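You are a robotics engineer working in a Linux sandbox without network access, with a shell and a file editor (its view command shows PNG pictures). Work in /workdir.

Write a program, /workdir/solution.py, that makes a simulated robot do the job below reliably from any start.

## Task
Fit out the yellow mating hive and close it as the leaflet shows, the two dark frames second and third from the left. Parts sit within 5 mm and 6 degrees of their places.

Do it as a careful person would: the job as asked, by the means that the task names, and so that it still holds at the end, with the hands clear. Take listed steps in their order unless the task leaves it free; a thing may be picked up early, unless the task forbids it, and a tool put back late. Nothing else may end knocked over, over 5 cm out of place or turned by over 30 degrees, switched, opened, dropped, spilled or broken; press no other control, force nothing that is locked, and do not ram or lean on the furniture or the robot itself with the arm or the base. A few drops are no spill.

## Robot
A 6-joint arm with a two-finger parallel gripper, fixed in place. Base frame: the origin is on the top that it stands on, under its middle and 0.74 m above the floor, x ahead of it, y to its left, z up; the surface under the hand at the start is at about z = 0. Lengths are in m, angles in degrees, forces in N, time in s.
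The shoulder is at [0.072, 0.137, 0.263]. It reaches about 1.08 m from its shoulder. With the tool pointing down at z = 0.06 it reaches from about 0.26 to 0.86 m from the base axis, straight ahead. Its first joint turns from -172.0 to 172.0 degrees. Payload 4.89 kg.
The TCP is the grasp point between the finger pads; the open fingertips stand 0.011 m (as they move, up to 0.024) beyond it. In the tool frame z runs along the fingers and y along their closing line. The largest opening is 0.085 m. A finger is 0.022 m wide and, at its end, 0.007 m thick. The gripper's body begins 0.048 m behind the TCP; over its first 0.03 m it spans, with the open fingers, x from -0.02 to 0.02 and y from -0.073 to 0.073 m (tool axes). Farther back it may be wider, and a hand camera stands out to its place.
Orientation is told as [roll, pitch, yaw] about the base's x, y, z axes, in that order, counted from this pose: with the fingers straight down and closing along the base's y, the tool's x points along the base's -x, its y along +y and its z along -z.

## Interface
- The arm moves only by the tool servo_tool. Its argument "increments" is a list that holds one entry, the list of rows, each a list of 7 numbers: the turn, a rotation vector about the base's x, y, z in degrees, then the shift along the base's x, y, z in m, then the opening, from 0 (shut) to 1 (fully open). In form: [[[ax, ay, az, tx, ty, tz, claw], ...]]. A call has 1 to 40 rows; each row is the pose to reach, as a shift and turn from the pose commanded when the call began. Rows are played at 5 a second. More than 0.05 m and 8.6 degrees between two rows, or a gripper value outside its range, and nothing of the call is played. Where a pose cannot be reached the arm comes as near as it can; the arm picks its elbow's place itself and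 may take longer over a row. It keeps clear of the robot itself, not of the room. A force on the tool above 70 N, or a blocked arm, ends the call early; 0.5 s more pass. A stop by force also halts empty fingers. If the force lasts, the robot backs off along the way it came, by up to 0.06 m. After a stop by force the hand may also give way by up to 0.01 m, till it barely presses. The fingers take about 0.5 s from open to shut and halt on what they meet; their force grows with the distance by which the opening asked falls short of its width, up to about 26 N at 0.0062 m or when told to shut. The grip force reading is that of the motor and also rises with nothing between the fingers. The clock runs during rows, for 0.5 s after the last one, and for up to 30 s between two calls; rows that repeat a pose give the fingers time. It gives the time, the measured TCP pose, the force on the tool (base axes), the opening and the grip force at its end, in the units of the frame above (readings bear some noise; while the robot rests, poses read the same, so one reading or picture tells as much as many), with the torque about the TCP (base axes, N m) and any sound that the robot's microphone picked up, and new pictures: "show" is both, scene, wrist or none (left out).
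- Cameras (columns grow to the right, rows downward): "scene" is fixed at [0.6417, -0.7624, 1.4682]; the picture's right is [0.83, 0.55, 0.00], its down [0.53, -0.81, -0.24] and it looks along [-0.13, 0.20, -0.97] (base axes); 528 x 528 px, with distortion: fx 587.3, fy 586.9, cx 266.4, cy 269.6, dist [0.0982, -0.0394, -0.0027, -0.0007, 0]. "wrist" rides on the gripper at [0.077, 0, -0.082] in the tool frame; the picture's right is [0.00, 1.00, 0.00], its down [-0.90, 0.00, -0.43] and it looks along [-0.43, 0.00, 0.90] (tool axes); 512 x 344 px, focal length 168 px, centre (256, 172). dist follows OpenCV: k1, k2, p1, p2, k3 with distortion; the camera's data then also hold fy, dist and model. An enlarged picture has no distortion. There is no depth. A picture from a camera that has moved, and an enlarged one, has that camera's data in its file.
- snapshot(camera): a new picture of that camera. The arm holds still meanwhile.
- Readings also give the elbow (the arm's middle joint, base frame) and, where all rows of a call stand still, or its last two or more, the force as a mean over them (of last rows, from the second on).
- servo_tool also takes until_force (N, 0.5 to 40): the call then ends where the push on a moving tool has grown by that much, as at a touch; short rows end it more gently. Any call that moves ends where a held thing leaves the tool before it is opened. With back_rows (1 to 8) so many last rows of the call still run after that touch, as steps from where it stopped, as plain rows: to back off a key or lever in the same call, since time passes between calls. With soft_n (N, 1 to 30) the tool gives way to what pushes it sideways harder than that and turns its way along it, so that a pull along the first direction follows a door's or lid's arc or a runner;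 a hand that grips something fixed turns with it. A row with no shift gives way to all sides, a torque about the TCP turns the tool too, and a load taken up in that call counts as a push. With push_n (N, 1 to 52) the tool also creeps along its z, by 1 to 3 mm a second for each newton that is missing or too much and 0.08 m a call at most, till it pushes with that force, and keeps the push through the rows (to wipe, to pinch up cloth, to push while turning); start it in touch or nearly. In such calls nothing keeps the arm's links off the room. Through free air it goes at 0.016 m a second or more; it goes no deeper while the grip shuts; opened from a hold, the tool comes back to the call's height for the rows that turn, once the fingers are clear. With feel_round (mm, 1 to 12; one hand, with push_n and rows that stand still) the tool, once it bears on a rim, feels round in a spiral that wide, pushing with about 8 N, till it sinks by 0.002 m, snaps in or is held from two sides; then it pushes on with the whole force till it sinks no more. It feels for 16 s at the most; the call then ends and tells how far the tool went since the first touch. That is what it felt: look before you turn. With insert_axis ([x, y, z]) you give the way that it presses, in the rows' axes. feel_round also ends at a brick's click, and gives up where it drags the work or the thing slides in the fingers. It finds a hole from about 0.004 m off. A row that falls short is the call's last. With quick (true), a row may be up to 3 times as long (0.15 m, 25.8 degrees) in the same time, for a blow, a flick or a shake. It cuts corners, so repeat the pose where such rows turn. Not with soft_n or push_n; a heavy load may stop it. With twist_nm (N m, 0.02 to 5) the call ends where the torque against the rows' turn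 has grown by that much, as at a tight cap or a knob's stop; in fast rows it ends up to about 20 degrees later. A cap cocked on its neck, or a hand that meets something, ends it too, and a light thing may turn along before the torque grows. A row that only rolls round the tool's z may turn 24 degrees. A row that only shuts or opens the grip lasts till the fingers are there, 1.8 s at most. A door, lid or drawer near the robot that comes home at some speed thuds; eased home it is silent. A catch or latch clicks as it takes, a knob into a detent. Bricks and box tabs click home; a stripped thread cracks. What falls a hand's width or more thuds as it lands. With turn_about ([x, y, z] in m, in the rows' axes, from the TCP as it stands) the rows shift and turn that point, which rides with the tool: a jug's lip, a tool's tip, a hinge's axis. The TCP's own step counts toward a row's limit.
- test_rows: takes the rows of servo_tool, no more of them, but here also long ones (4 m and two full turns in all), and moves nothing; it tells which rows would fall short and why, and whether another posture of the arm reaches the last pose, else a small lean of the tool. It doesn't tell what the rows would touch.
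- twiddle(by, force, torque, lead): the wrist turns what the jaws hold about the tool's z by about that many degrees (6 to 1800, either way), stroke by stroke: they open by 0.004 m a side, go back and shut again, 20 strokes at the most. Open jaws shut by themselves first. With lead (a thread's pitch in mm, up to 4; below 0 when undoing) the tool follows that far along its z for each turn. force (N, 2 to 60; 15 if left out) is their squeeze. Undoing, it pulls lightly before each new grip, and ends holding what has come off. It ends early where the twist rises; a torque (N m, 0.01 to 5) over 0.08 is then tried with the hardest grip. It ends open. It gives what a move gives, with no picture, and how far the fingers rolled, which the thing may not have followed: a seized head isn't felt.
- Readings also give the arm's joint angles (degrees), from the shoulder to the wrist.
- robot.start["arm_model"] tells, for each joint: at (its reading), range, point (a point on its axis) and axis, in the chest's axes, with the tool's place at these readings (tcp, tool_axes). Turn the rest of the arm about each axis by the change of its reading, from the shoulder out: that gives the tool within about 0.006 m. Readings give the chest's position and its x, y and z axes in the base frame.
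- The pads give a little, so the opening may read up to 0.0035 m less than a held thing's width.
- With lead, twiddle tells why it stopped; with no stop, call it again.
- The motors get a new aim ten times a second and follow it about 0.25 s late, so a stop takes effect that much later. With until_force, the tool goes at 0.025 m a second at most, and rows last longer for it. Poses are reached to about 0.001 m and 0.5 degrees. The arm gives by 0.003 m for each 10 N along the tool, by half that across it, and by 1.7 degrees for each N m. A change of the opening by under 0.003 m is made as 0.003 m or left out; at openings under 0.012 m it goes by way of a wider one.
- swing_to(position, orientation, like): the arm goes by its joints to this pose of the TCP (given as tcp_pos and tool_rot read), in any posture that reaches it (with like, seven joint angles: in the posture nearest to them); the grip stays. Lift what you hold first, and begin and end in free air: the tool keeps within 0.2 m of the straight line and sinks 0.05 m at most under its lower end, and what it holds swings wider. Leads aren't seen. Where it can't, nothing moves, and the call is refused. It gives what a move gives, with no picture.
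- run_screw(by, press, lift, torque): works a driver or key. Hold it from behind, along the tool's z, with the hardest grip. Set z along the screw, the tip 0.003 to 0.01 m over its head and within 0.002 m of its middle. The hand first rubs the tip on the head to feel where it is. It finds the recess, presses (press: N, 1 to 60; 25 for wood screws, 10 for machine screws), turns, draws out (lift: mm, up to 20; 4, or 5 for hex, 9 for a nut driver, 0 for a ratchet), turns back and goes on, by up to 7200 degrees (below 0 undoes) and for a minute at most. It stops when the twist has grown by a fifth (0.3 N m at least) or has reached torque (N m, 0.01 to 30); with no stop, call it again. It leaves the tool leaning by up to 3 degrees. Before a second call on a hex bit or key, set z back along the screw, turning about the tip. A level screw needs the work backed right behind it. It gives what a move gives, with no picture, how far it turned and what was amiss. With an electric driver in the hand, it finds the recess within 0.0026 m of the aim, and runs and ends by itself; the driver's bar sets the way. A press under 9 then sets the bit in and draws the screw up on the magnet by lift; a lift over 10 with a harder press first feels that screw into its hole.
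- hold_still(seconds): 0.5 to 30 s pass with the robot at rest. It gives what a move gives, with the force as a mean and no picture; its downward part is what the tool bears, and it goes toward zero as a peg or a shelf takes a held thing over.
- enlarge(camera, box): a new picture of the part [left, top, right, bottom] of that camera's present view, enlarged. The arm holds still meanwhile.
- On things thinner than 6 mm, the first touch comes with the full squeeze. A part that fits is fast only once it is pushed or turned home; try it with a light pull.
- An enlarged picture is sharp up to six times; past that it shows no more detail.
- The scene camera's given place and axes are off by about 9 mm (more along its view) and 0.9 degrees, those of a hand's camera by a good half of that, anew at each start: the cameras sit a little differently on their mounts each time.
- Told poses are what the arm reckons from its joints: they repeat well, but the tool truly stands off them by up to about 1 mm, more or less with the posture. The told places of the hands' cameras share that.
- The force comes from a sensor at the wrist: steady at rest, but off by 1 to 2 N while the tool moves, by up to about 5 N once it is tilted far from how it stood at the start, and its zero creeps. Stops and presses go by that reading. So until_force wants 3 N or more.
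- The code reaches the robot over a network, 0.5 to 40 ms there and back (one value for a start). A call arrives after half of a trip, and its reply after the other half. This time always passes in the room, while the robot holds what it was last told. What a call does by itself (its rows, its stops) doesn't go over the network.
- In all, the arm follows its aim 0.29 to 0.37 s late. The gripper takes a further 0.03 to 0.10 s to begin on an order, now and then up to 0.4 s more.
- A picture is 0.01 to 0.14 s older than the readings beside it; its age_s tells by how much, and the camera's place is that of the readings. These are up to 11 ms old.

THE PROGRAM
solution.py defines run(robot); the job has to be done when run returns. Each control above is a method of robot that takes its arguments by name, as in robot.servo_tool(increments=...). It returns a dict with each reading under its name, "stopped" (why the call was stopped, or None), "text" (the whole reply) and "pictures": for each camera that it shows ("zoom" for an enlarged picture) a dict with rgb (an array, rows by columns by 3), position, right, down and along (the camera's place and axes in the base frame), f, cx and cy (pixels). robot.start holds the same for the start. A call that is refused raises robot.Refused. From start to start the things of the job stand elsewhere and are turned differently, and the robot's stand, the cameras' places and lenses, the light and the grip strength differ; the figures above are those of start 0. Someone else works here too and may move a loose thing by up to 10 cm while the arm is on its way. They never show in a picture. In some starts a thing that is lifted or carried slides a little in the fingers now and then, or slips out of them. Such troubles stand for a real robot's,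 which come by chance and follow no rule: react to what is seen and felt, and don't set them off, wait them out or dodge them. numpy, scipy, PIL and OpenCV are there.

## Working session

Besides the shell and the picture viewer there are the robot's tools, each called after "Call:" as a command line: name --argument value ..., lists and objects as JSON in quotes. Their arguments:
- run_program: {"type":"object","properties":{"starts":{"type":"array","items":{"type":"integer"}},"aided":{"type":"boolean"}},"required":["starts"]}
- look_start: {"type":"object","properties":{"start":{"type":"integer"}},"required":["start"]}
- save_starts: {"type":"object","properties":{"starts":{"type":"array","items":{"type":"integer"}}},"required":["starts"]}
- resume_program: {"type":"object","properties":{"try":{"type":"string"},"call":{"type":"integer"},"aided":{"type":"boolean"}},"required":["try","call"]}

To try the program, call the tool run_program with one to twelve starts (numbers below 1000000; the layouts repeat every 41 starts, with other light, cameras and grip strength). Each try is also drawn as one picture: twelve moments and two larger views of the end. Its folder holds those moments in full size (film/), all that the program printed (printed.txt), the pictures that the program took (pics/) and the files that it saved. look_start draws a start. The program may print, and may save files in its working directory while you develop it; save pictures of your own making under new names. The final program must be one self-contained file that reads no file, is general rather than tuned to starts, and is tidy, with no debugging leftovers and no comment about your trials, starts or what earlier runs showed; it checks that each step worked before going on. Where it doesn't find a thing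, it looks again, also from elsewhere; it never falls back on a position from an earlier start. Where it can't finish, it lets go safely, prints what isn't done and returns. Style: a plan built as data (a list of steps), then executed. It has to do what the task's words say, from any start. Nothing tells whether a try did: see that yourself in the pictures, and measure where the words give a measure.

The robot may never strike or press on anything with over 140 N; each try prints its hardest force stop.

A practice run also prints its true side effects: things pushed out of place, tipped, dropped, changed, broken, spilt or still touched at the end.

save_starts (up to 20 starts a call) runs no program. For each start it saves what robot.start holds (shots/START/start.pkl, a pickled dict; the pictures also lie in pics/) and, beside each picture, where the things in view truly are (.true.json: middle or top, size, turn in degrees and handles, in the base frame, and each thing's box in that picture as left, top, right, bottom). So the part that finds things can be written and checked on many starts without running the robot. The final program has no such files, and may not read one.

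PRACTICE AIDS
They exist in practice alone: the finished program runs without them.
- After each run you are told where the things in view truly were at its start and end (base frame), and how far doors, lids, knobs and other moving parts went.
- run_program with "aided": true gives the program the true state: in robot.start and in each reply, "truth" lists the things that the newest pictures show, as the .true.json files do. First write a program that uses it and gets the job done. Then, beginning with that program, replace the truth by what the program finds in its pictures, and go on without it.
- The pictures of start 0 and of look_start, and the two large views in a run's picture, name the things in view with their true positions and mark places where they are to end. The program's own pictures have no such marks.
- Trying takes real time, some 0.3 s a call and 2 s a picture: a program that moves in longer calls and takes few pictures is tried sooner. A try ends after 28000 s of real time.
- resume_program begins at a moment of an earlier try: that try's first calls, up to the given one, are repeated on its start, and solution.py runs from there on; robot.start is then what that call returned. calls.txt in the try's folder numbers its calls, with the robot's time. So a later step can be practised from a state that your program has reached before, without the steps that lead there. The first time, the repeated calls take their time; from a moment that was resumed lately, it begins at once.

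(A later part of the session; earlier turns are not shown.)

```bash
cd /workdir && cat runs/045_start36/calls.txt && ls runs/045_start36/pics && grep -n "min(" solution.py | head -80; wc -l src/*.py
```

```text
1 4.3 s servo_tool
2 5.5 s servo_tool
3 6.6 s servo_tool
000_scene.json
000_scene.png
000_wrist.json
000_wrist.png
116:        self.low, self.high = self.corners.min(0), self.corners.max(0)
140:        return enter.min(1), np.where(self.owners == enter.argmin(1)[:, None], entries, -np.inf).argmax(1)
163:        return np.maximum.reduceat(heights, self.first, axis=1).min(1)
167:    return apply(pose, shape.corners)[:, 2].min()
181:    if (corners.min(0) > shape_b.high + enough).any() or (corners.max(0) < shape_b.low - enough).any():
186:            least = min(least, shape.distance(points[near]).min())
193:            or shape_b.distance(apply(inverse(pose_b) @ pose_a, shape_a.cores)).min() < -0.003)
224:    wanted = np.log(TABLE_COLOUR / rgb[(rgb[:, 1] > 100) & (rgb.max(1) < 254) & (rgb.min(1) > 55)])
544:            weights = sure / (sure + 0.2) * min(1, 60 / len(points)) / noise
581:    ring = (apart.min(1) > 1.2 * cell) & (apart.min(1) < 2.6 * cell)
582:    outside = np.column_stack([around[ring], top[apart[ring].argmin(1), 2:]])
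583:    inside = top[apart[ring].min(0) < 3.7 * cell]
715:    lack = max(0.0, height - min(lowest(shape, tool @ pose) for shape, pose in carried))
729:    return np.sqrt(((points - start - along[:, None] * run) ** 2).sum(1).min()) - radius
743:        return np.flatnonzero(((points.min(0) - reach < self.highs) & (points.max(0) + reach > self.lows)).all(1))
748:        return min(gaps + [enough] + [corners[:, 2].min()] * table)
753:        least = min(self.ENOUGH, capsule_gap(np.linspace(*capsules[-2][:2], 8), *capsules[1]) - 0.057)
759:            least = min(least, min(start[2], end[2]) - radius, *gaps)
765:            self.sweeps[base] = min([self.ENOUGH] + [capsule_gap(wire, *shoulder) for wire in self.wires[:-1]])
770:        least = min(-0.007, self.gap_to_shoulder(round(start)) - 0.0005)
777:        return min(3 * self.gap_to_arm(joints, carried), *(self.gap_to(shape, tool @ pose) for shape, pose in carried))
785:        if min(start[0], goal[0]) < POST_TURN:
788:        at_ends = min(self.clearance(end, carried) for end in (start, goal))
789:        for margin in (min(0.02, at_ends - 0.003), min(0.008, at_ends - 0.005)):
949:            low, high = pixels.min(0).clip(0, size), pixels.max(0).clip(0, size)
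950:            zoom = min(5, (size / (high - low + 16)).min())
970:        self.arm.swing(np.linspace(self.arm.joints, min(options, key=lambda option: option[0])[1], 60), 0.2)
975:        centre = (points.min(0) + points.max(0)) / 2
1126:        turned = min(np.linalg.norm(rotation_between(self.pose, twin)) for twin in self.twins(pose))
1163:    return Match(match.pose, match.quality / thing.kind.plain * min(1, cover(shape, match.pose, views, others) / 0.55))
1190:    return Match(pose, quality if plausible(bench, thing, pose) else min(quality, 1) * 0.4)
1243:        return min(pose, pose @ CANDY_FLIP, key=lambda twin: np.linalg.norm(twin[:3, 3] - foot) + 3 * twin[2, 3])
1431:    return min(room.gap_to(hand(opening), tool, 0.007) for tool in tools)
1458:            options.append((tightness(min(shut, hand_gap(room, opening, backed_off(tool)))) + tightness(play), opening))
1461:    return min(options, default=(np.inf, None))
1471:        if options and min(options)[0] < DROP_COST * drop:
1475:        clearance = min(hand_gap(room, grip.width, way),
1478:    return min(options)
1517:    return np.maximum(0, 1 - np.min(depths, axis=0))
1579:        second = best_transfer(bench, thing, rest.goal, [spot], limit=min(10, cost - 2))
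1580:        first = second and best_transfer(bench, thing, thing.pose, [rest], limit=min(12, cost - second.cost - 1))
1589:    nearest = sorted(loose, key=lambda other: other.shape.distance(apply(inverse(other.pose), places)).min())[:3]
1654:    return min(thing.twins(pose), key=lambda twin: np.linalg.norm(rotation_between(twin, like)))
1697:    options.sort(key=lambda tool: np.linalg.norm((tool - hover)[:3, 3]) - min(bench.sight_of(rim, tool), 0.7) / 2)
1833:            advance(bench, bench.due()[0], min(6, 4 + len(troubles)))
1847:    bench.called.append(loose[np.argmin(costs)])
1870:    return min(capsule_gap(corner, *capsule) for capsule in space)
1876:    least = min(0.005, room.gap_to(LEAFLET, leaflet.pose, table=False) - 0.001)
1882:        return np.hypot(*option[:2]) + abs(option[2]) / 1000 - 15 * min(arm_room(space, pose_at(*option)), 0.012)
1902:    grip = usable[np.argmin([slant_cost(tool) + abs(joints_for(tool)[5]) / 300 for tool in tools])]
1964:    return install, name, "hive", at(notch, 0, RIM_Z - KINDS[name].shape.solids[0][:, 2].min() / MM), [(0, 0, 100)], 4
    26 src/a_head.py
   167 src/b_geom.py
    50 src/c_colours.py
   123 src/d_shapes.py
   189 src/e_sight.py
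    92 src/f_search.py
   222 src/g_arm.py
   132 src/h_bench.py
   132 src/i_things.py
   246 src/j_find.py
   221 src/k_choose.py
   254 src/l_hands.py
   104 src/m_leaflet.py
    60 src/z_main.py
  2018 total
```

View /workdir/runs/045_start36/film.png

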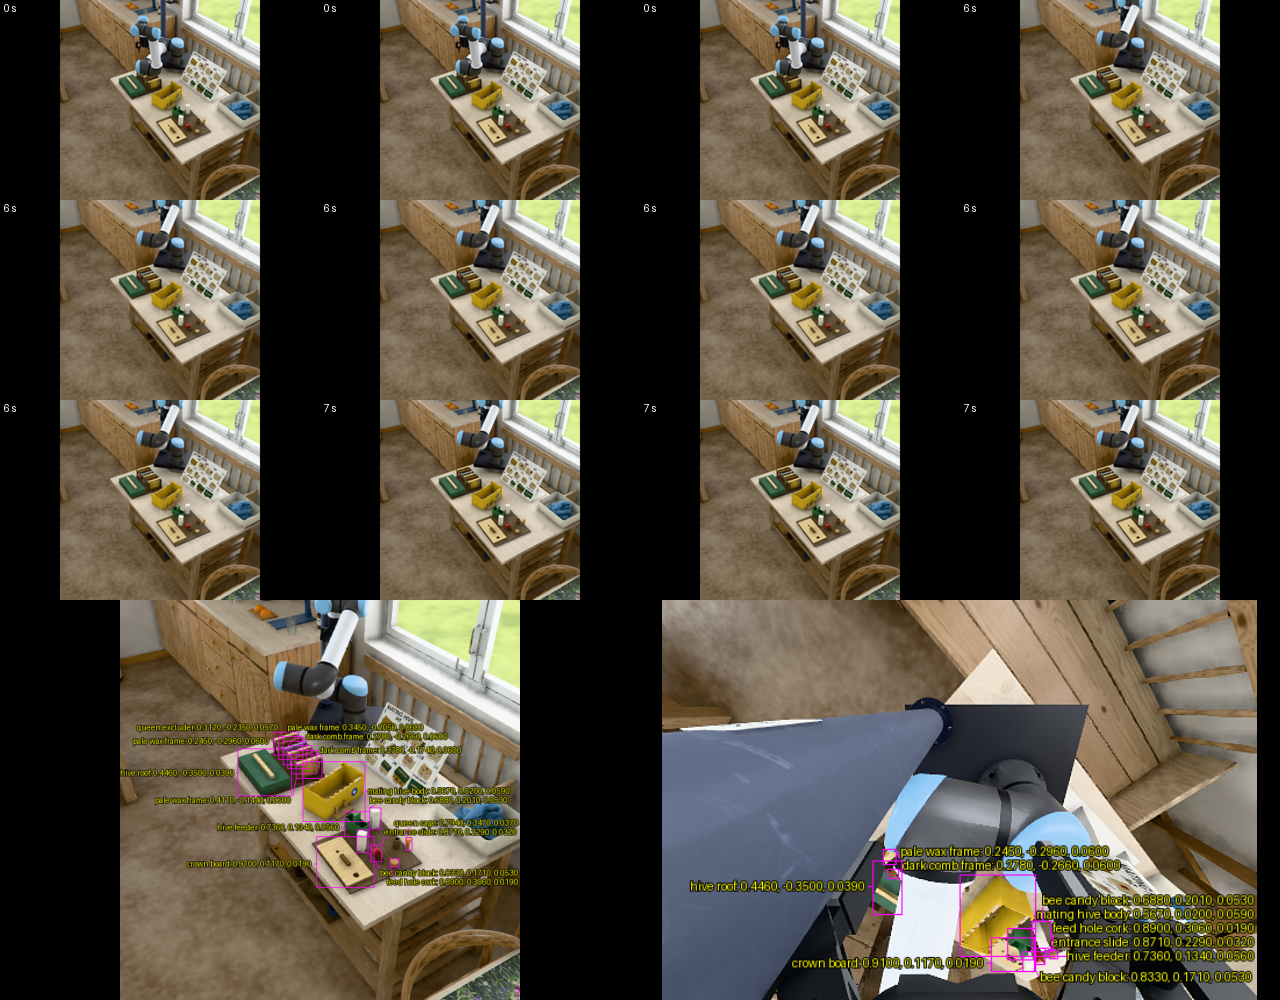

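```bash
cd /workdir && cat src/g_arm.py src/h_bench.py
```

```text
# ---------------------------------------------------------------- the arm

HUB = np.array([0.06, 0.0, 0.263])
UPPER_ARM, FOREARM, SIDE_STEP, WRIST_STEP, TOOL_LENGTH = 0.425, 0.392, 0.134, 0.1, 0.242
JOINT_LIMITS = np.array([(-165, 165), (-28, 105), (16, 158), (-55, 260), (20, 160), (-170, 170)]).T
POST_TURN = -95  # beyond this turn of the base, the arm comes near the post on its stand
FELL_SHORT = "out of reach"
DOWN = turn("y", 180)
CAMERA_IN_TOOL = shift(0.077, 0, -0.082) @ turn("y", -25.5) @ turn("z", 90)


def arm_frames(joints):
    """The frames of the shoulder, elbow, wrist, wrist centre and tool."""
    shoulder = shift(*HUB) @ turn("z", joints[0])
    elbow = shoulder @ turn("y", joints[1]) @ shift(z=UPPER_ARM)
    wrist = elbow @ turn("y", joints[2]) @ shift(z=FOREARM) @ turn("y", -joints[3])
    centre = wrist @ shift(WRIST_STEP, SIDE_STEP)
    tool = centre @ turn("x", 90 - joints[4]) @ turn("z", -joints[5]) @ DOWN @ shift(z=TOOL_LENGTH)
    return shoulder, elbow, wrist, centre, tool


def tool_pose(joints):
    return arm_frames(joints)[-1]


def joints_for(tool):
    """The joint angles that give this pose of the tool, or None."""
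    centre = tool[:3, 3] - TOOL_LENGTH * tool[:3, 2] - HUB
    radius = np.hypot(*centre[:2])
    if radius < SIDE_STEP + 0.05:
        return None
    base = heading(centre) - np.degrees(np.arcsin(SIDE_STEP / radius))
    axes = turn("z", -base) @ tool @ DOWN
    pitch, lean, roll = np.arctan2(axes[0, 2], axes[2, 2]), -np.arcsin(axes[1, 2]), np.arctan2(axes[1, 0], axes[1, 1])
    out = np.sqrt(radius ** 2 - SIDE_STEP ** 2) - WRIST_STEP * np.cos(pitch)
    up = centre[2] + WRIST_STEP * np.sin(pitch)
    bend = np.arccos(np.clip((out ** 2 + up ** 2 - UPPER_ARM ** 2 - FOREARM ** 2) / (2 * UPPER_ARM * FOREARM), -1, 1))
    lift = np.arctan2(out, up) - np.arctan2(FOREARM * np.sin(bend), UPPER_ARM + FOREARM * np.cos(bend))
    joints = np.array([base, *np.degrees([lift, bend, lift + bend - pitch, np.pi / 2 - lean, -roll])])
    return joints if ((joints > JOINT_LIMITS[0]) & (joints < JOINT_LIMITS[1])).all() else None


def limbs(joints):
    """The arm as capsules (end, end, radius): shoulder, upper arm, elbow, forearm (two) and wrist (three)."""
    shoulder, elbow, wrist, centre, tool = arm_frames(joints)
    forearm = elbow @ turn("y", joints[2])
    ends = [(shoulder, (0, 0.06, 0), shoulder, (0, 0.158, 0), 0.064),
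            (shoulder, (0, 0.138, 0), elbow, (0, 0.138, 0), 0.062),
            (elbow, (0, 0.138, 0), elbow, (0, 0.007, 0), 0.082),
            (elbow, (0, 0.007, 0), wrist, (0, 0.007, 0), 0.05),
            (forearm, (0, 0.007, FOREARM - 0.1), forearm, (0, 0.007, FOREARM - 0.035), 0.074),
            (wrist, (0, -0.035, 0), wrist, (0, 0.15, 0), 0.048),
            (centre, (-0.12, 0, 0), centre, (0.02, 0, 0), 0.05),
            (tool, (0, 0, -0.27), tool, (0, 0, -0.17), 0.05)]
    return [(apply(a, at_a), apply(b, at_b), radius) for a, at_a, b, at_b, radius in ends]


def upright(joints):
    """Joint angles with the same turn of base and wrist, and the hand high over the table."""
    return np.array([joints[0], 0, 80, 80, 90, joints[5]])


def raised(joints, carried, height):
    """Joint angles at which the hand and its load are at least that high: straight up, where the arm reaches."""
    tool = tool_pose(joints)
    lack = max(0.0, height - min(lowest(shape, tool @ pose) for shape, pose in carried))
    above = joints_for(shift(z=lack) @ tool)
    if above is not None and np.abs(above - joints).max() < 60:
        return above
    return joints - np.array([0, 1, 0, 1, 0, 0]) * np.degrees(lack / np.hypot(*(tool[:2, 3] - HUB[:2])))


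def climb(joints, carried, height):
    return [joints] + [raised(joints, carried, level) for level in np.arange(height, 0, -0.04)[::-1]]


def capsule_gap(points, start, end, radius):
    run = end - start
    along = np.clip((points - start) @ run / (run @ run), 0, 1)
    return np.sqrt(((points - start - along[:, None] * run) ** 2).sum(1).min()) - radius


class Room:
    """The (shape, pose) bodies that are to be kept clear of, with the table and the robot's stand."""

    ENOUGH = 0.03

    def __init__(self, bodies):
        self.bodies, self.sweeps = list(bodies) + FIXTURES, {}
        self.wires = [apply(pose, shape.wire) for shape, pose in self.bodies]
        self.lows, self.highs = (np.array([end(wire, axis=0) for wire in self.wires]) for end in (np.min, np.max))

    def near(self, points, reach):
        return np.flatnonzero(((points.min(0) - reach < self.highs) & (points.max(0) + reach > self.lows)).all(1))

    def gap_to(self, shape, pose, enough=ENOUGH, table=True):
        corners = apply(pose, shape.corners)
        gaps = [gap(shape, pose, *self.bodies[i], enough) for i in self.near(corners, enough)]
        return min(gaps + [enough] + [corners[:, 2].min()] * table)

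    def gap_to_arm(self, joints, carried=()):
        """The clearance of the limbs beyond the shoulder from the bodies, each other and what the wrist carries."""
        tool, capsules = tool_pose(joints), limbs(joints)
        least = min(self.ENOUGH, capsule_gap(np.linspace(*capsules[-2][:2], 8), *capsules[1]) - 0.057)
        for number, (start, end, radius) in enumerate(capsules[1:]):
            wires = [self.wires[i] for i in self.near(np.array([start, end]), radius + self.ENOUGH)
                     if number > 0 or self.bodies[i][0] is not STAND]
            wires += [apply(tool @ pose, shape.wire[::3]) for shape, pose in carried if number in (0, 2)]
            gaps = [capsule_gap(wire, start, end, radius) for wire in wires]
            least = min(least, min(start[2], end[2]) - radius, *gaps)
        return least

    def gap_to_shoulder(self, base):
        if base not in self.sweeps:
            shoulder = limbs([base, 0, 90, 90, 90, 0])[0]
            self.sweeps[base] = min([self.ENOUGH] + [capsule_gap(wire, *shoulder) for wire in self.wires[:-1]])
        return self.sweeps[base]

    def lets_turn(self, start, goal):
        """Whether the base can turn from one angle to the other without its shoulder sweeping anything."""
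        least = min(-0.007, self.gap_to_shoulder(round(start)) - 0.0005)
        bases = np.linspace(start, goal, int(abs(goal - start) / 4) + 2)
        return all(self.gap_to_shoulder(round(base)) > least for base in bases)

    def clearance(self, joints, carried):
        """The clearance of the whole robot; that of the big limbs counts threefold."""
        tool = tool_pose(joints)
        return min(3 * self.gap_to_arm(joints, carried), *(self.gap_to(shape, tool @ pose) for shape, pose in carried))

    def route(self, start, goal, carried):
        """Joint angles to pass through on a free way from start to goal, or None. Long ways pass over the parts."""
        short = np.linalg.norm((tool_pose(start) - tool_pose(goal))[:3, 3]) < 0.06
        halves = [[climb(end, carried, height) for end in (start, goal)]
                  for height in (0.0, 0.125, 0.15, 0.19, 0.24, 0.31) if height or short]
        halves += [[climb(end, carried, height) + [upright(end)] for end in (start, goal)] for height in (0.0, 0.15)]
        if min(start[0], goal[0]) < POST_TURN:
            halves += [[half + [[max(half[-1][0], POST_TURN), *half[-1][1:]]] for half in pair] for pair in halves]
        ways = [up + down[::-1] for up, down in halves]
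        at_ends = min(self.clearance(end, carried) for end in (start, goal))
        for margin in (min(0.02, at_ends - 0.003), min(0.008, at_ends - 0.005)):
            for way in ways if self.lets_turn(start[0], goal[0]) else ():
                legs = [np.linspace(a, b, int(np.ceil(np.abs(b - a).max() / 3)) + 1)[1:]
                        for a, b in itertools.pairwise(np.array(way))]
                steps = np.vstack([start, *legs])
                if all(self.clearance(joints, carried) > margin for joints in steps):
                    return steps
        return None


class Arm:
    """Moves the robot and keeps its latest readings."""

    def __init__(self, robot):
        self.robot, self.opening = robot, FULL_OPENING
        self.note(robot.start)

    def call(self, control, **arguments):
        try:
            return getattr(self.robot, control)(**arguments)
        except self.robot.Refused as refusal:
            raise Trouble(f"the robot refused a call ({refusal})") from refusal

    def note(self, reply):
        self.reply, self.width = reply, reply["grip_width"]
        self.pose = shift(*reply["tcp_pos"])
        self.pose[:3, :3] = Rotation.from_euler("xyz", reply["tool_rot"], degrees=True).as_matrix() @ DOWN[:3, :3]
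        self.joints = np.delete(reply["joint angles"], 2)
        return reply.get("stopped")

    def play(self, poses, **guards):
        """Pass through the poses, one a row. Tells why the robot stopped on the way, if it did."""
        origin, rows = self.pose, []
        for number, pose in enumerate(poses, 1):
            rows.append([*rotation_between(origin, pose), *(pose - origin)[:3, 3], self.opening / FULL_OPENING])
            if len(rows) == 40 or np.linalg.norm(rows[-1][:3]) > 150 or number == len(poses):
                stopped = self.note(self.call("servo_tool", increments=[np.array(rows).tolist()], **guards))
                if stopped:
                    return stopped
                if FELL_SHORT in self.reply["text"] and np.linalg.norm((self.pose - pose)[:3, 3]) > 0.003:
                    return FELL_SHORT
                origin, rows = pose, []
        return None

    def follow(self, poses, speed, **guards):
        """Go along a chain of poses, easing in and out."""
        poses = [self.pose] + list(poses)
        lengths = [max(np.linalg.norm((b - a)[:3, 3]), np.linalg.norm(rotation_between(a, b)) / 200, 1e-6)
                   for a, b in zip(poses, poses[1:])]
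        marks = np.concatenate([[0], np.cumsum(lengths)])
        count = int(marks[-1] / (speed * 0.2)) + (3 if speed > 0.03 else 1)
        paces = np.minimum(np.minimum(np.arange(1, count + 1), np.arange(count, 0, -1)), 3 if speed > 0.03 else 1)
        at = np.minimum(marks[-1] * np.cumsum(paces) / paces.sum(), marks[-1])
        rows = np.tile(np.eye(4), (count, 1, 1))
        rows[:, :3, :3] = Slerp(marks, Rotation.from_matrix(np.array(poses)[:, :3, :3]))(at).as_matrix()
        rows[:, :3, 3] = np.column_stack([np.interp(at, marks, np.array(poses)[:, axis, 3]) for axis in range(3)])
        return self.play([*rows, rows[-1]], **guards)

    def move(self, pose, speed=0.08, **guards):
        return self.follow([pose], speed, **guards)

    def swing(self, steps, speed=0.17):
        """Pass through these joint angles. Tells whether the arm reached them all."""
        stopped = self.follow([tool_pose(joints) for joints in steps[1:]] or [self.pose], speed)
        if stopped not in (None, FELL_SHORT):
            raise Trouble(f"the arm was stopped on its way ({stopped})")
        return not stopped

    def set_fingers(self, opening):
        self.opening = float(np.clip(opening, 0, FULL_OPENING))
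        return self.play([self.pose] * 3)

    def straighten_wrist(self):
        """Bring the wrist to the posture that joints_for plans with, in short swings that leave the base alone."""
        if self.joints[4] > 0:
            return
        for joints in np.linspace(self.joints, joints_for(self.pose), 6)[1:]:
            pose = tool_pose(joints)
            orientation = Rotation.from_matrix((pose @ DOWN)[:3, :3]).as_euler("xyz", degrees=True)
            self.note(self.call("swing_to", position=pose[:3, 3].tolist(), orientation=orientation.tolist(),
                                like=np.insert(joints, 2, 0).tolist()))


# ---------------------------------------------------------------- getting about and taking pictures

class Bench:
    """The robot at its table, and what it knows of the things there."""

    def __init__(self, robot):
        self.arm, self.camera = Arm(robot), Camera(robot.start["pictures"]["wrist"])
        self.things = [Thing(name) for name, kind in KINDS.items() for _ in range(kind.count)]
        self.hive, self.leaflet = self.first("hive"), self.first("leaflet")
        self.load, self.load_pose, self.load_width = None, None, None
        self.leaflet_home, self.wide_views, self.called = None, [], []

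    def first(self, name):
        return next(thing for thing in self.things if thing.name == name)

    def known(self):
        return [thing for thing in self.things if thing.pose is not None]

    def loose(self):
        """The parts that are still to go into the hive."""
        return [thing for thing in self.known() if thing.seat is None and thing.name not in FURNISHINGS]

    def riders(self, thing):
        """What moves with a thing: with the hive, the parts that are seated in it."""
        return [other for other in self.things if thing is self.hive and other.seat is not None]

    def settle(self, thing, pose):
        thing.pose = pose
        for rider in self.riders(thing):
            rider.pose = pose @ rider.seat

    def due(self):
        """The parts that the plan has called for and that are not seated, in its order."""
        return [thing for thing in self.called if thing.seat is None]

    def seat(self, thing):
        """Count a part as sitting level on its spot from now on."""
        found = inverse(thing.spot.goal) @ nearest_twin(thing, thing.pose, thing.spot.goal)
        thing.pose = thing.spot.goal @ shift(*found[:2, 3]) @ turn("z", heading(found[:3, 0]))
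        thing.seat = inverse(self.hive.pose) @ thing.pose
        self.redraw_hive()

    def unseat(self, things):
        for thing in things:
            thing.seat = None
        self.redraw_hive()

    def redraw_hive(self):
        self.hive.looks = joined([(HIVE, np.eye(4))] + [(rider.shape, rider.seat) for rider in self.riders(self.hive)])

    def bodies(self, *without):
        return [(thing.shape, thing.pose) for thing in self.known() if thing is not self.load and thing not in without]

    def carried(self):
        """The hand and its load, in the tool's frame."""
        if self.load is None:
            return [(hand(self.arm.opening), np.eye(4))]
        return [(hand(max(self.arm.width, 0)), np.eye(4)), (self.load.shape, self.load_pose)]

    def travel(self, joints):
        """Go to these joint angles if there is a free way."""
        steps = Room(self.bodies()).route(self.arm.joints, joints, self.carried())
        return steps is not None and self.arm.swing(steps, 0.13 if self.load else 0.2)

    def sight_of(self, points, tool):
        """The share of the points that the camera sees past the hand and its load, in this pose of the tool."""
        eye = tool @ CAMERA_IN_TOOL
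        local = apply(inverse(eye), points)
        framed = (np.abs(local[:, :2]) * self.camera.focal < local[:, 2:] * self.camera.size / 2).all(1)
        return (framed & unhidden(points, eye[:3, 3], [(shape, tool @ pose) for shape, pose in self.carried()])).mean()

    def picture(self, points=None):
        """A picture from where the hand is, enlarged on the points as far as they fit in."""
        size, zoom = self.camera.size, 1
        if points is not None:
            local = apply(inverse(self.arm.pose @ CAMERA_IN_TOOL @ twist(self.camera.correction)), points)
            pixels = size / 2 + self.camera.focal * local[:, :2] / local[:, 2:].clip(0.01)
            low, high = pixels.min(0).clip(0, size), pixels.max(0).clip(0, size)
            zoom = min(5, (size / (high - low + 16)).min())
        if zoom < 1.15:
            picture = self.arm.call("snapshot", camera="wrist")["pictures"]["wrist"]
        else:
            corner = ((low + high - size / zoom) / 2).clip(0, size - size / zoom)
            frame = [int(value) for value in (*corner, *(corner + size / zoom))]
            picture = self.arm.call("enlarge", camera="wrist", box=frame)["pictures"]["zoom"]
        robot = FIXTURES + [(UPPER_LIMB, arm_frames(self.arm.joints)[1])]
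        return View(picture, self.camera, [(shape, self.arm.pose @ pose) for shape, pose in self.carried()] + robot)

    def overlook(self, reach, height, target):
        """A wide picture of the target from high up, taken without turning the arm's base."""
        centre = shift(*apply(shift(*HUB) @ turn("z", self.arm.joints[0]), (reach, SIDE_STEP, height)))
        options = []
        for yaw, pitch in itertools.product(range(0, 360, 15), range(-40, 51, 10)):
            tool = centre @ turn("z", yaw) @ turn("y", pitch) @ DOWN @ shift(z=TOOL_LENGTH)
            joints, eye = joints_for(tool), tool @ CAMERA_IN_TOOL @ turn("x", 15)
            if joints is not None and joints[1] < 30:
                miss = angle_between(eye[:3, 2], target - eye[:3, 3])
                options.append((miss + 0.03 * np.abs(joints - self.arm.joints).max(), joints))
        self.arm.swing(np.linspace(self.arm.joints, min(options, key=lambda option: option[0])[1], 60), 0.2)
        return self.picture()

    def look_at(self, points, count, subject=(), earlier=()):
        """Pictures of the points from as different sides as can be reached."""
        centre = (points.min(0) + points.max(0)) / 2
        nearest = 0.22 + 0.7 * np.linalg.norm(points - centre, axis=1).max()
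        probes = centre + 0.4 * (points[::max(1, len(points) // 8)] - centre)
        others, room, options = self.bodies(*subject), Room(self.bodies()), []
        for azimuth, lean, far in itertools.product(range(0, 360, 30), (15, 33), (1, 1.4, 1.9)):
            stand = shift(*centre) @ turn("z", azimuth) @ turn("x", 180 + lean) @ shift(z=-nearest * far)
            hidden = 1 - unhidden(probes, stand[:3, 3], others).mean()
            for roll in range(0, 360, 45):
                eye = stand @ turn("z", roll) @ turn("x", -10)
                joints = joints_for(eye @ inverse(CAMERA_IN_TOOL))
                if joints is not None:
                    slant = angle_between(tool_pose(joints)[:3, 2], -UP)
                    options.append((0.8 * far + 3 * hidden + max(0, slant - 30) / 30, eye, joints))
        views = []
        for _ in range(count):
            eyes = [view.pose for view in [*earlier, *views]]

            def cost(option):
                alike = sum(1.5 * np.exp(-(angle_between(option[1][:3, 3] - centre, eye[:3, 3] - centre) / 35) ** 2)
                            + 0.6 * np.exp(-(angle_between(option[1][:3, 1], eye[:3, 1]) / 60) ** 2) for eye in eyes)
                return option[0] + alike + np.abs((option[2] - self.arm.joints) * [2, 1, 1, 1, 1, 1]).max() / 300

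            free = (joints for _, _, joints in sorted(options, key=cost)
                    if room.clearance(joints, self.carried()) > 0.025 and room.lets_turn(self.arm.joints[0], joints[0]))
            if any(self.travel(joints) for joints in itertools.islice(free, 12)):
                views.append(self.picture(points))
        return views
```

```bash
cd /workdir && cat src/j_find.py src/z_main.py; cat runs/045_start36/printed.txt
```

```text
# ---------------------------------------------------------------- finding the things

SURE, FAIR, FAINT = 0.8, 0.55, 0.35
LEDGES = (0.04, 0.07, 0.1, 0.125)
TABLE_QUARTERS = [(0.3, 0.3, 0.1), (0.7, 0.2, 0.0), (0.7, -0.25, 0.0), (0.3, -0.3, 0.0)]


def best_of(matches):
    return max(matches, key=lambda match: match.quality, default=Match(None, 0.0))


def preferred(likely, unlikely, factor):
    """The likely match, unless the other is better by that factor."""
    return unlikely if unlikely.quality > factor * likely.quality else likely


def judge(bench, thing, pose, views, reach, level=False):
    """Fit a thing from a first guess. A good match has a quality near 1; wrong colours lower it."""
    shape = thing.looks
    others = bench.bodies(thing, *bench.riders(thing))
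    if thing.name in FURNISHINGS or thing.seat is not None or len(views) < 2:
        lift, tilt = 0.3, 0.1
    elif level:
        lift, tilt, pose = 3, 0.02, thing.levelled(pose)
    else:
        lift, tilt = 3, 10 if shape is SLIDE or angle_between(pose[:3, 2], UP) > 4 else 1.5
    match = fit(shape, pose, views, (reach / MM, reach / MM, lift, tilt, tilt, 8), reach, others)
    return Match(match.pose, match.quality / thing.kind.plain * min(1, cover(shape, match.pose, views, others) / 0.55))


def fallen_attitudes(thing):
    tilts = (25, 55, 90) + (-25, -55, -90) * (thing.kind.turns == 1)
    plain = [turn(axis, tilt) for axis in ("x" if thing.kind.turns > 2 else "xy") for tilt in tilts]
    askew = [turn("y", tilt) @ turn("x", spin) for tilt in (20, 42) for spin in (-90, -60, -30, 30, 60, 90)]
    return (*plain, turn("x", 180), *askew * (thing.name in HANGING))


def plausible(bench, thing, pose):
    """Whether a thing in this pose keeps out of the others, and rests on something."""
    if thing is bench.hive:
        return True
    bodies = bench.bodies(thing)
    if any(overlap(thing.shape, pose, *body) for body in bodies if body[0] not in (TRAY, RACK, CROWN)):
        return False
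    fellows = [other.middle for other in bench.known() if other.name == thing.name and other is not thing]
    if any(np.linalg.norm(apply(pose, thing.shape.middle) - middle) < 0.012 for middle in fellows):
        return False
    on_ground = -0.012 < lowest(thing.shape, pose) < thing.kind.floor + 0.015
    return on_ground or any(gap(thing.shape, pose, *body) < 0.007 for body in bodies)


def weigh(bench, thing, guess, views, reach, level=False):
    """As judge, but a pose that is not plausible counts for little."""
    pose, quality = judge(bench, thing, guess, views, reach, level)
    return Match(pose, quality if plausible(bench, thing, pose) else min(quality, 1) * 0.4)


def seek(bench, thing, views, centre, span, fallen):
    """The best match of a thing within `span` of `centre`; if `fallen`, in any attitude and on top of others too."""
    kind, filled = thing.kind, bench.riders(thing)
    attitudes = kind.attitudes + fallen_attitudes(thing) * fallen
    floors = (kind.floor if thing.seat is None else thing.pose[2, 3],) + LEDGES * (fallen and span < 0.4)
    most = 4 + 2 * kind.count + len(attitudes) + 3 * (len(floors) - 1) + 4 * (span > 0.4)
    unexplained = [view.without(bench.bodies(thing)) for view in views] if fallen else views
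    guesses = [guess for shape in [thing.looks] + [SHEET] * (thing is bench.leaflet)
               for guess in search(shape, attitudes, unexplained, centre, span, floors, most)
               if not filled or angle_between(guess[:3, 0], thing.pose[:3, 0]) < 90]
    rack = bench.first("frame rack").pose
    if thing.name in HANGING and rack is not None:
        hung = [rack @ shift(notch * MM, 0, kind.floor - rack[2, 3]) for notch in RACK_NOTCHES]
        guesses += [pose for pose in hung if np.abs(pose[:2, 3] - centre[:2]).max() < span]
    reach = np.clip(thing.shape.radius / 8, 0.006, 0.02)
    matches = sorted((weigh(bench, thing, guess, views, reach) for guess in guesses), key=lambda match: -match.quality)
    mirrors = UPRIGHT + kind.mirrors * (not filled and (fallen or kind.turns == 1))
    return best_of(matches + [weigh(bench, thing, match.pose @ mirror, views, reach)
                              for match in matches[:2 + 2 * fallen] for mirror in mirrors])


def recognise(bench, thing, views, centre=None, span=0.13, fallen=False):
    """Find a thing in the views, where it was or within `span` of `centre`. Tells whether it was found."""
    if not views:
        return False
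    half_hidden = thing.seat is not None or bench.load is not None
    fair, margin = (FAINT, 1.35) if half_hidden else (FAIR, 1.15)
    match = best_of([] if thing.pose is None else [judge(bench, thing, thing.pose, views, 0.005)])
    for anyhow in (False, True)[:1 + fallen]:
        if match.quality < SURE:
            other = seek(bench, thing, views, thing.middle if centre is None else centre, span, anyhow)
            match = preferred(match, other, margin if match.quality > fair else 1)
    if match.quality < fair:
        return False
    tilt = angle_between(match.pose[:3, 2], UP)
    if tilt > 8 and len(views) > 1:
        match = best_of([match] + [weigh(bench, thing, match.pose @ mirror, views, reach)
                                   for mirror in thing.kind.mirrors for reach in (0.004, 0.009)])
    if 0.3 < tilt < (40 if thing.name in HANGING else 8) and thing.shape is not SLIDE:
        match = preferred(weigh(bench, thing, match.pose, views, 0.004, level=True), match, 1.15)
    bench.settle(thing, handiest(thing, match.pose) if tilt > 30 else match.pose)
    return True


def handiest(thing, pose):
    """Of the poses that a fallen part looks the same in, the one that its grips are laid out for."""
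    if thing.kind.turns > 2:
        return pose @ turn("z", heading(pose[2, :2]) - 90)
    if thing.shape is CANDY:
        foot = (pose if thing.pose is None else thing.pose)[:3, 3]
        return min(pose, pose @ CANDY_FLIP, key=lambda twin: np.linalg.norm(twin[:3, 3] - foot) + 3 * twin[2, 3])
    return pose


def find_rack(bench, views):
    """Place the rack, which is hard to see, by the things that hang in it."""
    rack, hung = bench.first("frame rack"), [thing for thing in bench.known() if thing.name in HANGING]
    rack.pose = None
    guesses = [shift(*thing.middle[:2]) @ turn("z", heading(thing.pose[:3, 0]) + side) @ shift(-notch * MM)
               for thing in hung[:1] for side in (0, 180) for notch in RACK_NOTCHES]
    held = [sum(abs(apply(inverse(guess), thing.middle)[0]) < 0.125 for thing in hung) for guess in guesses]
    rack.pose = best_of([judge(bench, rack, guess, views, 0.003)
                         for guess, count in zip(guesses, held) if count == max(held)]).pose


def face_board(bench):
    """The parts board looks much the same both ways round; the crown board and the feeder on it tell which it is."""
    board = bench.first("parts board")
    if board.pose is not None:
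        crown, feeder = (apply(inverse(board.pose), bench.first(name).middle) for name in ("crown board", "feeder"))
        board.pose = board.pose @ turn("z", 180 * (crown[1] + feeder[0] > 0))


def spot_in_table(bench, thing, views):
    """Search the views for a thing: by its neighbour, or all over the table unless it hangs in the rack."""
    neighbour = bench.first(thing.kind.near) if thing.kind.near else None
    if thing.shape is RACK:
        find_rack(bench, views)
    elif neighbour in bench.known():
        recognise(bench, thing, views, neighbour.middle, 0.3)
    elif thing.name not in HANGING:
        recognise(bench, thing, views, (0.5, 0.0), 0.65)


def area(centre, span):
    return np.array(list(itertools.product(*((middle - span, middle + span) for middle in centre[:2]), (0, 0.1))))


def locate(bench, thing, count=2):
    """Look at a thing closely. If it is not where it was, look round there, and then all over the table."""
    subject = [thing, *bench.riders(thing)]
    fallen = thing.name not in FURNISHINGS
    start = next((one.middle for one in (thing, bench.first(thing.kind.near or "hive")) if one.pose is not None), None)
    for centre, span, extra in ((start, 0, 0), (start, 0.14, 1), (start, 0.28, 1), ((0.55, 0.0), 0.5, 2)):
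        if centre is None or (thing.pose is None and not span):
            continue
        if span:
            views = bench.look_at(area(centre, span), count + extra, subject)
            if not recognise(bench, thing, views, centre, span + 0.08, fallen):
                continue
        for _ in range(2):
            before = thing.middle
            views = bench.look_at(thing.corners(0.015), count + extra, subject)
            if not recognise(bench, thing, views, fallen=fallen and bool(span or thing.tried_grips)):
                break
            if np.linalg.norm(thing.middle - before) < 0.02:
                return views
    raise Trouble(f"the {thing.name} was not found")


def look_round(bench, thing):
    """See anew where the loose parts beside a thing are."""
    beside = [other for other in bench.loose()
              if other is not thing and np.linalg.norm(other.middle - thing.middle) < 0.16]
    if beside:
        views = bench.look_at(np.vstack([other.corners(0.02) for other in beside]), 3, beside)
        for other in beside:
            recognise(bench, other, views, fallen=True)


def calibrate(bench, views=()):
    """Learn how the camera sits on its mount: from the open finger pads, and from views of the hive."""
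    blend = bench.wide_views[0].repainted(np.median([view.rgb for view in bench.wide_views], axis=0))
    (_, tool), *blend.foreground = blend.foreground
    for reach in (0.008, 0.003):
        bench.camera.certainty = Camera.AS_MOUNTED
        fit(OPEN_PADS, tool, [blend], [0.05] * 6, reach, calibrate=True)
    if views:
        pose = shift(z=HIVE_LIFT - bench.hive.pose[2, 3]) @ bench.hive.pose
        match = fit(HIVE, pose, views, (10, 10, 0.3, 0.05, 0.05, 4), 0.006, bench.bodies(bench.hive), calibrate=True)
        bench.settle(bench.hive, match.pose)


def survey(bench):
    """Look over the table from high up. The base stays still, as its shoulder might sweep the leaflet."""
    arm = bench.arm
    ready = arm.pose.copy()
    ready[:3, 3] = apply(shift(*HUB) @ turn("z", arm.joints[0]), (0.42, SIDE_STEP, 0.21))
    arm.move(ready, 0.15)
    arm.straighten_wrist()
    for stations in (((0.40, 0.6), (0.58, 0.45)), ((0.5, 0.55), (0.3, 0.5))):
        for order, station in zip((1, -1), stations):
            bench.wide_views += [bench.overlook(*station, np.array(target)) for target in TABLE_QUARTERS[::order]]
        spot_things(bench)
        if bench.hive.pose is not None and bench.leaflet.pose is not None:
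            return
    if bench.hive.pose is None:
        locate(bench, bench.hive)


def spot_things(bench):
    """Find in the wide views what shows in them; the frames are left for a closer look."""
    bench.camera.balance(bench.wide_views)
    calibrate(bench)
    for thing in bench.things:
        if thing.pose is None and thing.name not in ("dark frame", "pale frame"):
            spot_in_table(bench, thing, bench.wide_views)
        if thing is bench.hive and thing.pose is not None:
            calibrate(bench, bench.wide_views)


def take_stock(bench):
    """Look closely at the hive and at both boards."""
    views = bench.look_at(bench.hive.corners(0.02), 4, [bench.hive])
    if not recognise(bench, bench.hive, views):
        views = locate(bench, bench.hive, 4)
    bench.camera.balance(views + bench.wide_views)
    calibrate(bench, views + bench.wide_views[::2])
    if bench.first("excluder").pose is None:
        find_rack(bench, locate(bench, bench.first("excluder")) + bench.wide_views)
    for names in (("crown board", "parts board", "feeder", "candy block", "queen cage", "entrance slide", "cork"),
                  ("roof", "excluder", "frame rack", "pale frame", "dark frame")):
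        group = [thing for name in names for thing in bench.things if thing.name == name]
        known = [thing.corners(0.03) for thing in group if thing.pose is not None and thing.shape is not TRAY]
        views = bench.look_at(np.vstack(known), 3, group) if known else []
        for thing in group:
            if thing.pose is None or thing.shape is RACK or not recognise(bench, thing, views):
                thing.pose = None
                spot_in_table(bench, thing, views)
    for thing in bench.things:
        if thing.pose is None and thing.name not in FURNISHINGS:
            locate(bench, thing)
    find_rack(bench, views + bench.wide_views)
    face_board(bench)
    bench.wide_views.clear()
    for thing in bench.loose():
        thing.home = thing.levelled(thing.pose)


# ---------------------------------------------------------------- the plan

def hang(name, notch):
    return install, name, "hive", at(notch, 0, RIM_Z - KINDS[name].shape.solids[0][:, 2].min() / MM), [(0, 0, 100)], 4


# Each step: what it does, the function, and its arguments. A part's place is given as the thing that
# takes it, the pose in that thing's frame and the way there; see Spot.
PLAN = [
    ("find the hive and its parts", survey),
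    ("make room for the arm", make_room),
    ("take stock", take_stock),
    ("put the entrance slide in its guides", install, "entrance slide",
     "hive", at(ENTRANCE_X, -63.6, FLOOR_Z), [(0, -12, 100), (0, -10, 48), (0, -0.4, 42)], 14),
    ("stand the feeder at the right end", install, "feeder",
     "hive", at(FEEDER_X, 0, FLOOR_Z), [(0, 0, 118)]),
    ("put a candy block in the feeder's front half", install, "candy block",
     "feeder", at(0.5, -26, 4), [(0, 0, 115)], 6, -3.3),
    ("put a candy block in the feeder's back half", install, "candy block",
     "feeder", at(0.5, 26, 4), [(0, 0, 115)], 6, -3.3),
    ("see that the feeder has kept its place", inspect),
    ("hang the excluder beside the feeder", *hang("excluder", EXCLUDER_NOTCH)),
    ("hang a dark frame second from the left", *hang("dark frame", NOTCHES[1])),
    ("hang a dark frame third from the left", *hang("dark frame", NOTCHES[2])),
    ("hang a pale frame first from the left", *hang("pale frame", NOTCHES[0])),
    ("hang a pale frame fourth from the left", *hang("pale frame", NOTCHES[3])),
    ("hang a pale frame fifth from the left", *hang("pale frame", NOTCHES[4])),
    ("lay the crown board on, its big hole over the feeder", install, "crown board",
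     "hive", at(0, 0, LEDGE_Z + 0.7), [(0, 0, 25)]),
    ("put the cork in the big hole", install, "cork",
     "crown board", at(BIG_HOLE_X, 0, 2), [(0, 0, 18)]),
    ("hang the queen cage in the small hole", install, "queen cage",
     "crown board", at(SMALL_HOLE_X, 0, -36), [(0, 0, 54)]),
    ("put the roof on", install, "roof",
     "hive", at(0, 0, 98.5), [(0, 0, 50)]),
]
TIDY_UP = [
    ("put down what is still held", recover),
    ("put the leaflet back", restore_leaflet),
    ("take the hand clear", stand_clear),
]


def execute(bench, steps):
    """Take the steps in their order, up to one that fails."""
    for number, (_, action, *arguments) in enumerate(steps):
        try:
            action(bench, *arguments)
        except Exception as trouble:
            print(f"Stopped: {trouble}. Not done: {'; '.join(step[0] for step in steps[number:])}.")
            return False
    return True


def run(robot):
    bench = Bench(robot)
    if all([execute(bench, PLAN)] + [execute(bench, [step]) for step in TIDY_UP]):
        print("The hive is fitted out and closed.")
Stopped: min() iterable argument is empty. Not done: find the hive and its parts; make room for the arm; take stock; put the entrance slide in its guides; stand the feeder at the right end; put a candy block in the feeder's front half; put a candy block in the feeder's back half; see that the feeder has kept its place; hang the excluder beside the feeder; hang a dark frame second from the left; hang a dark frame third from the left; hang a pale frame first from the left; hang a pale frame fourth from the left; hang a pale frame fifth from the left; lay the crown board on, its big hole over the feeder; put the cork in the big hole; hang the queen cage in the small hole; put the roof on.
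```

Call:
save_starts --starts '[36]'

```text
shots/36: start.pkl, pics/000_scene.true.json, pics/000_wrist.true.json
```

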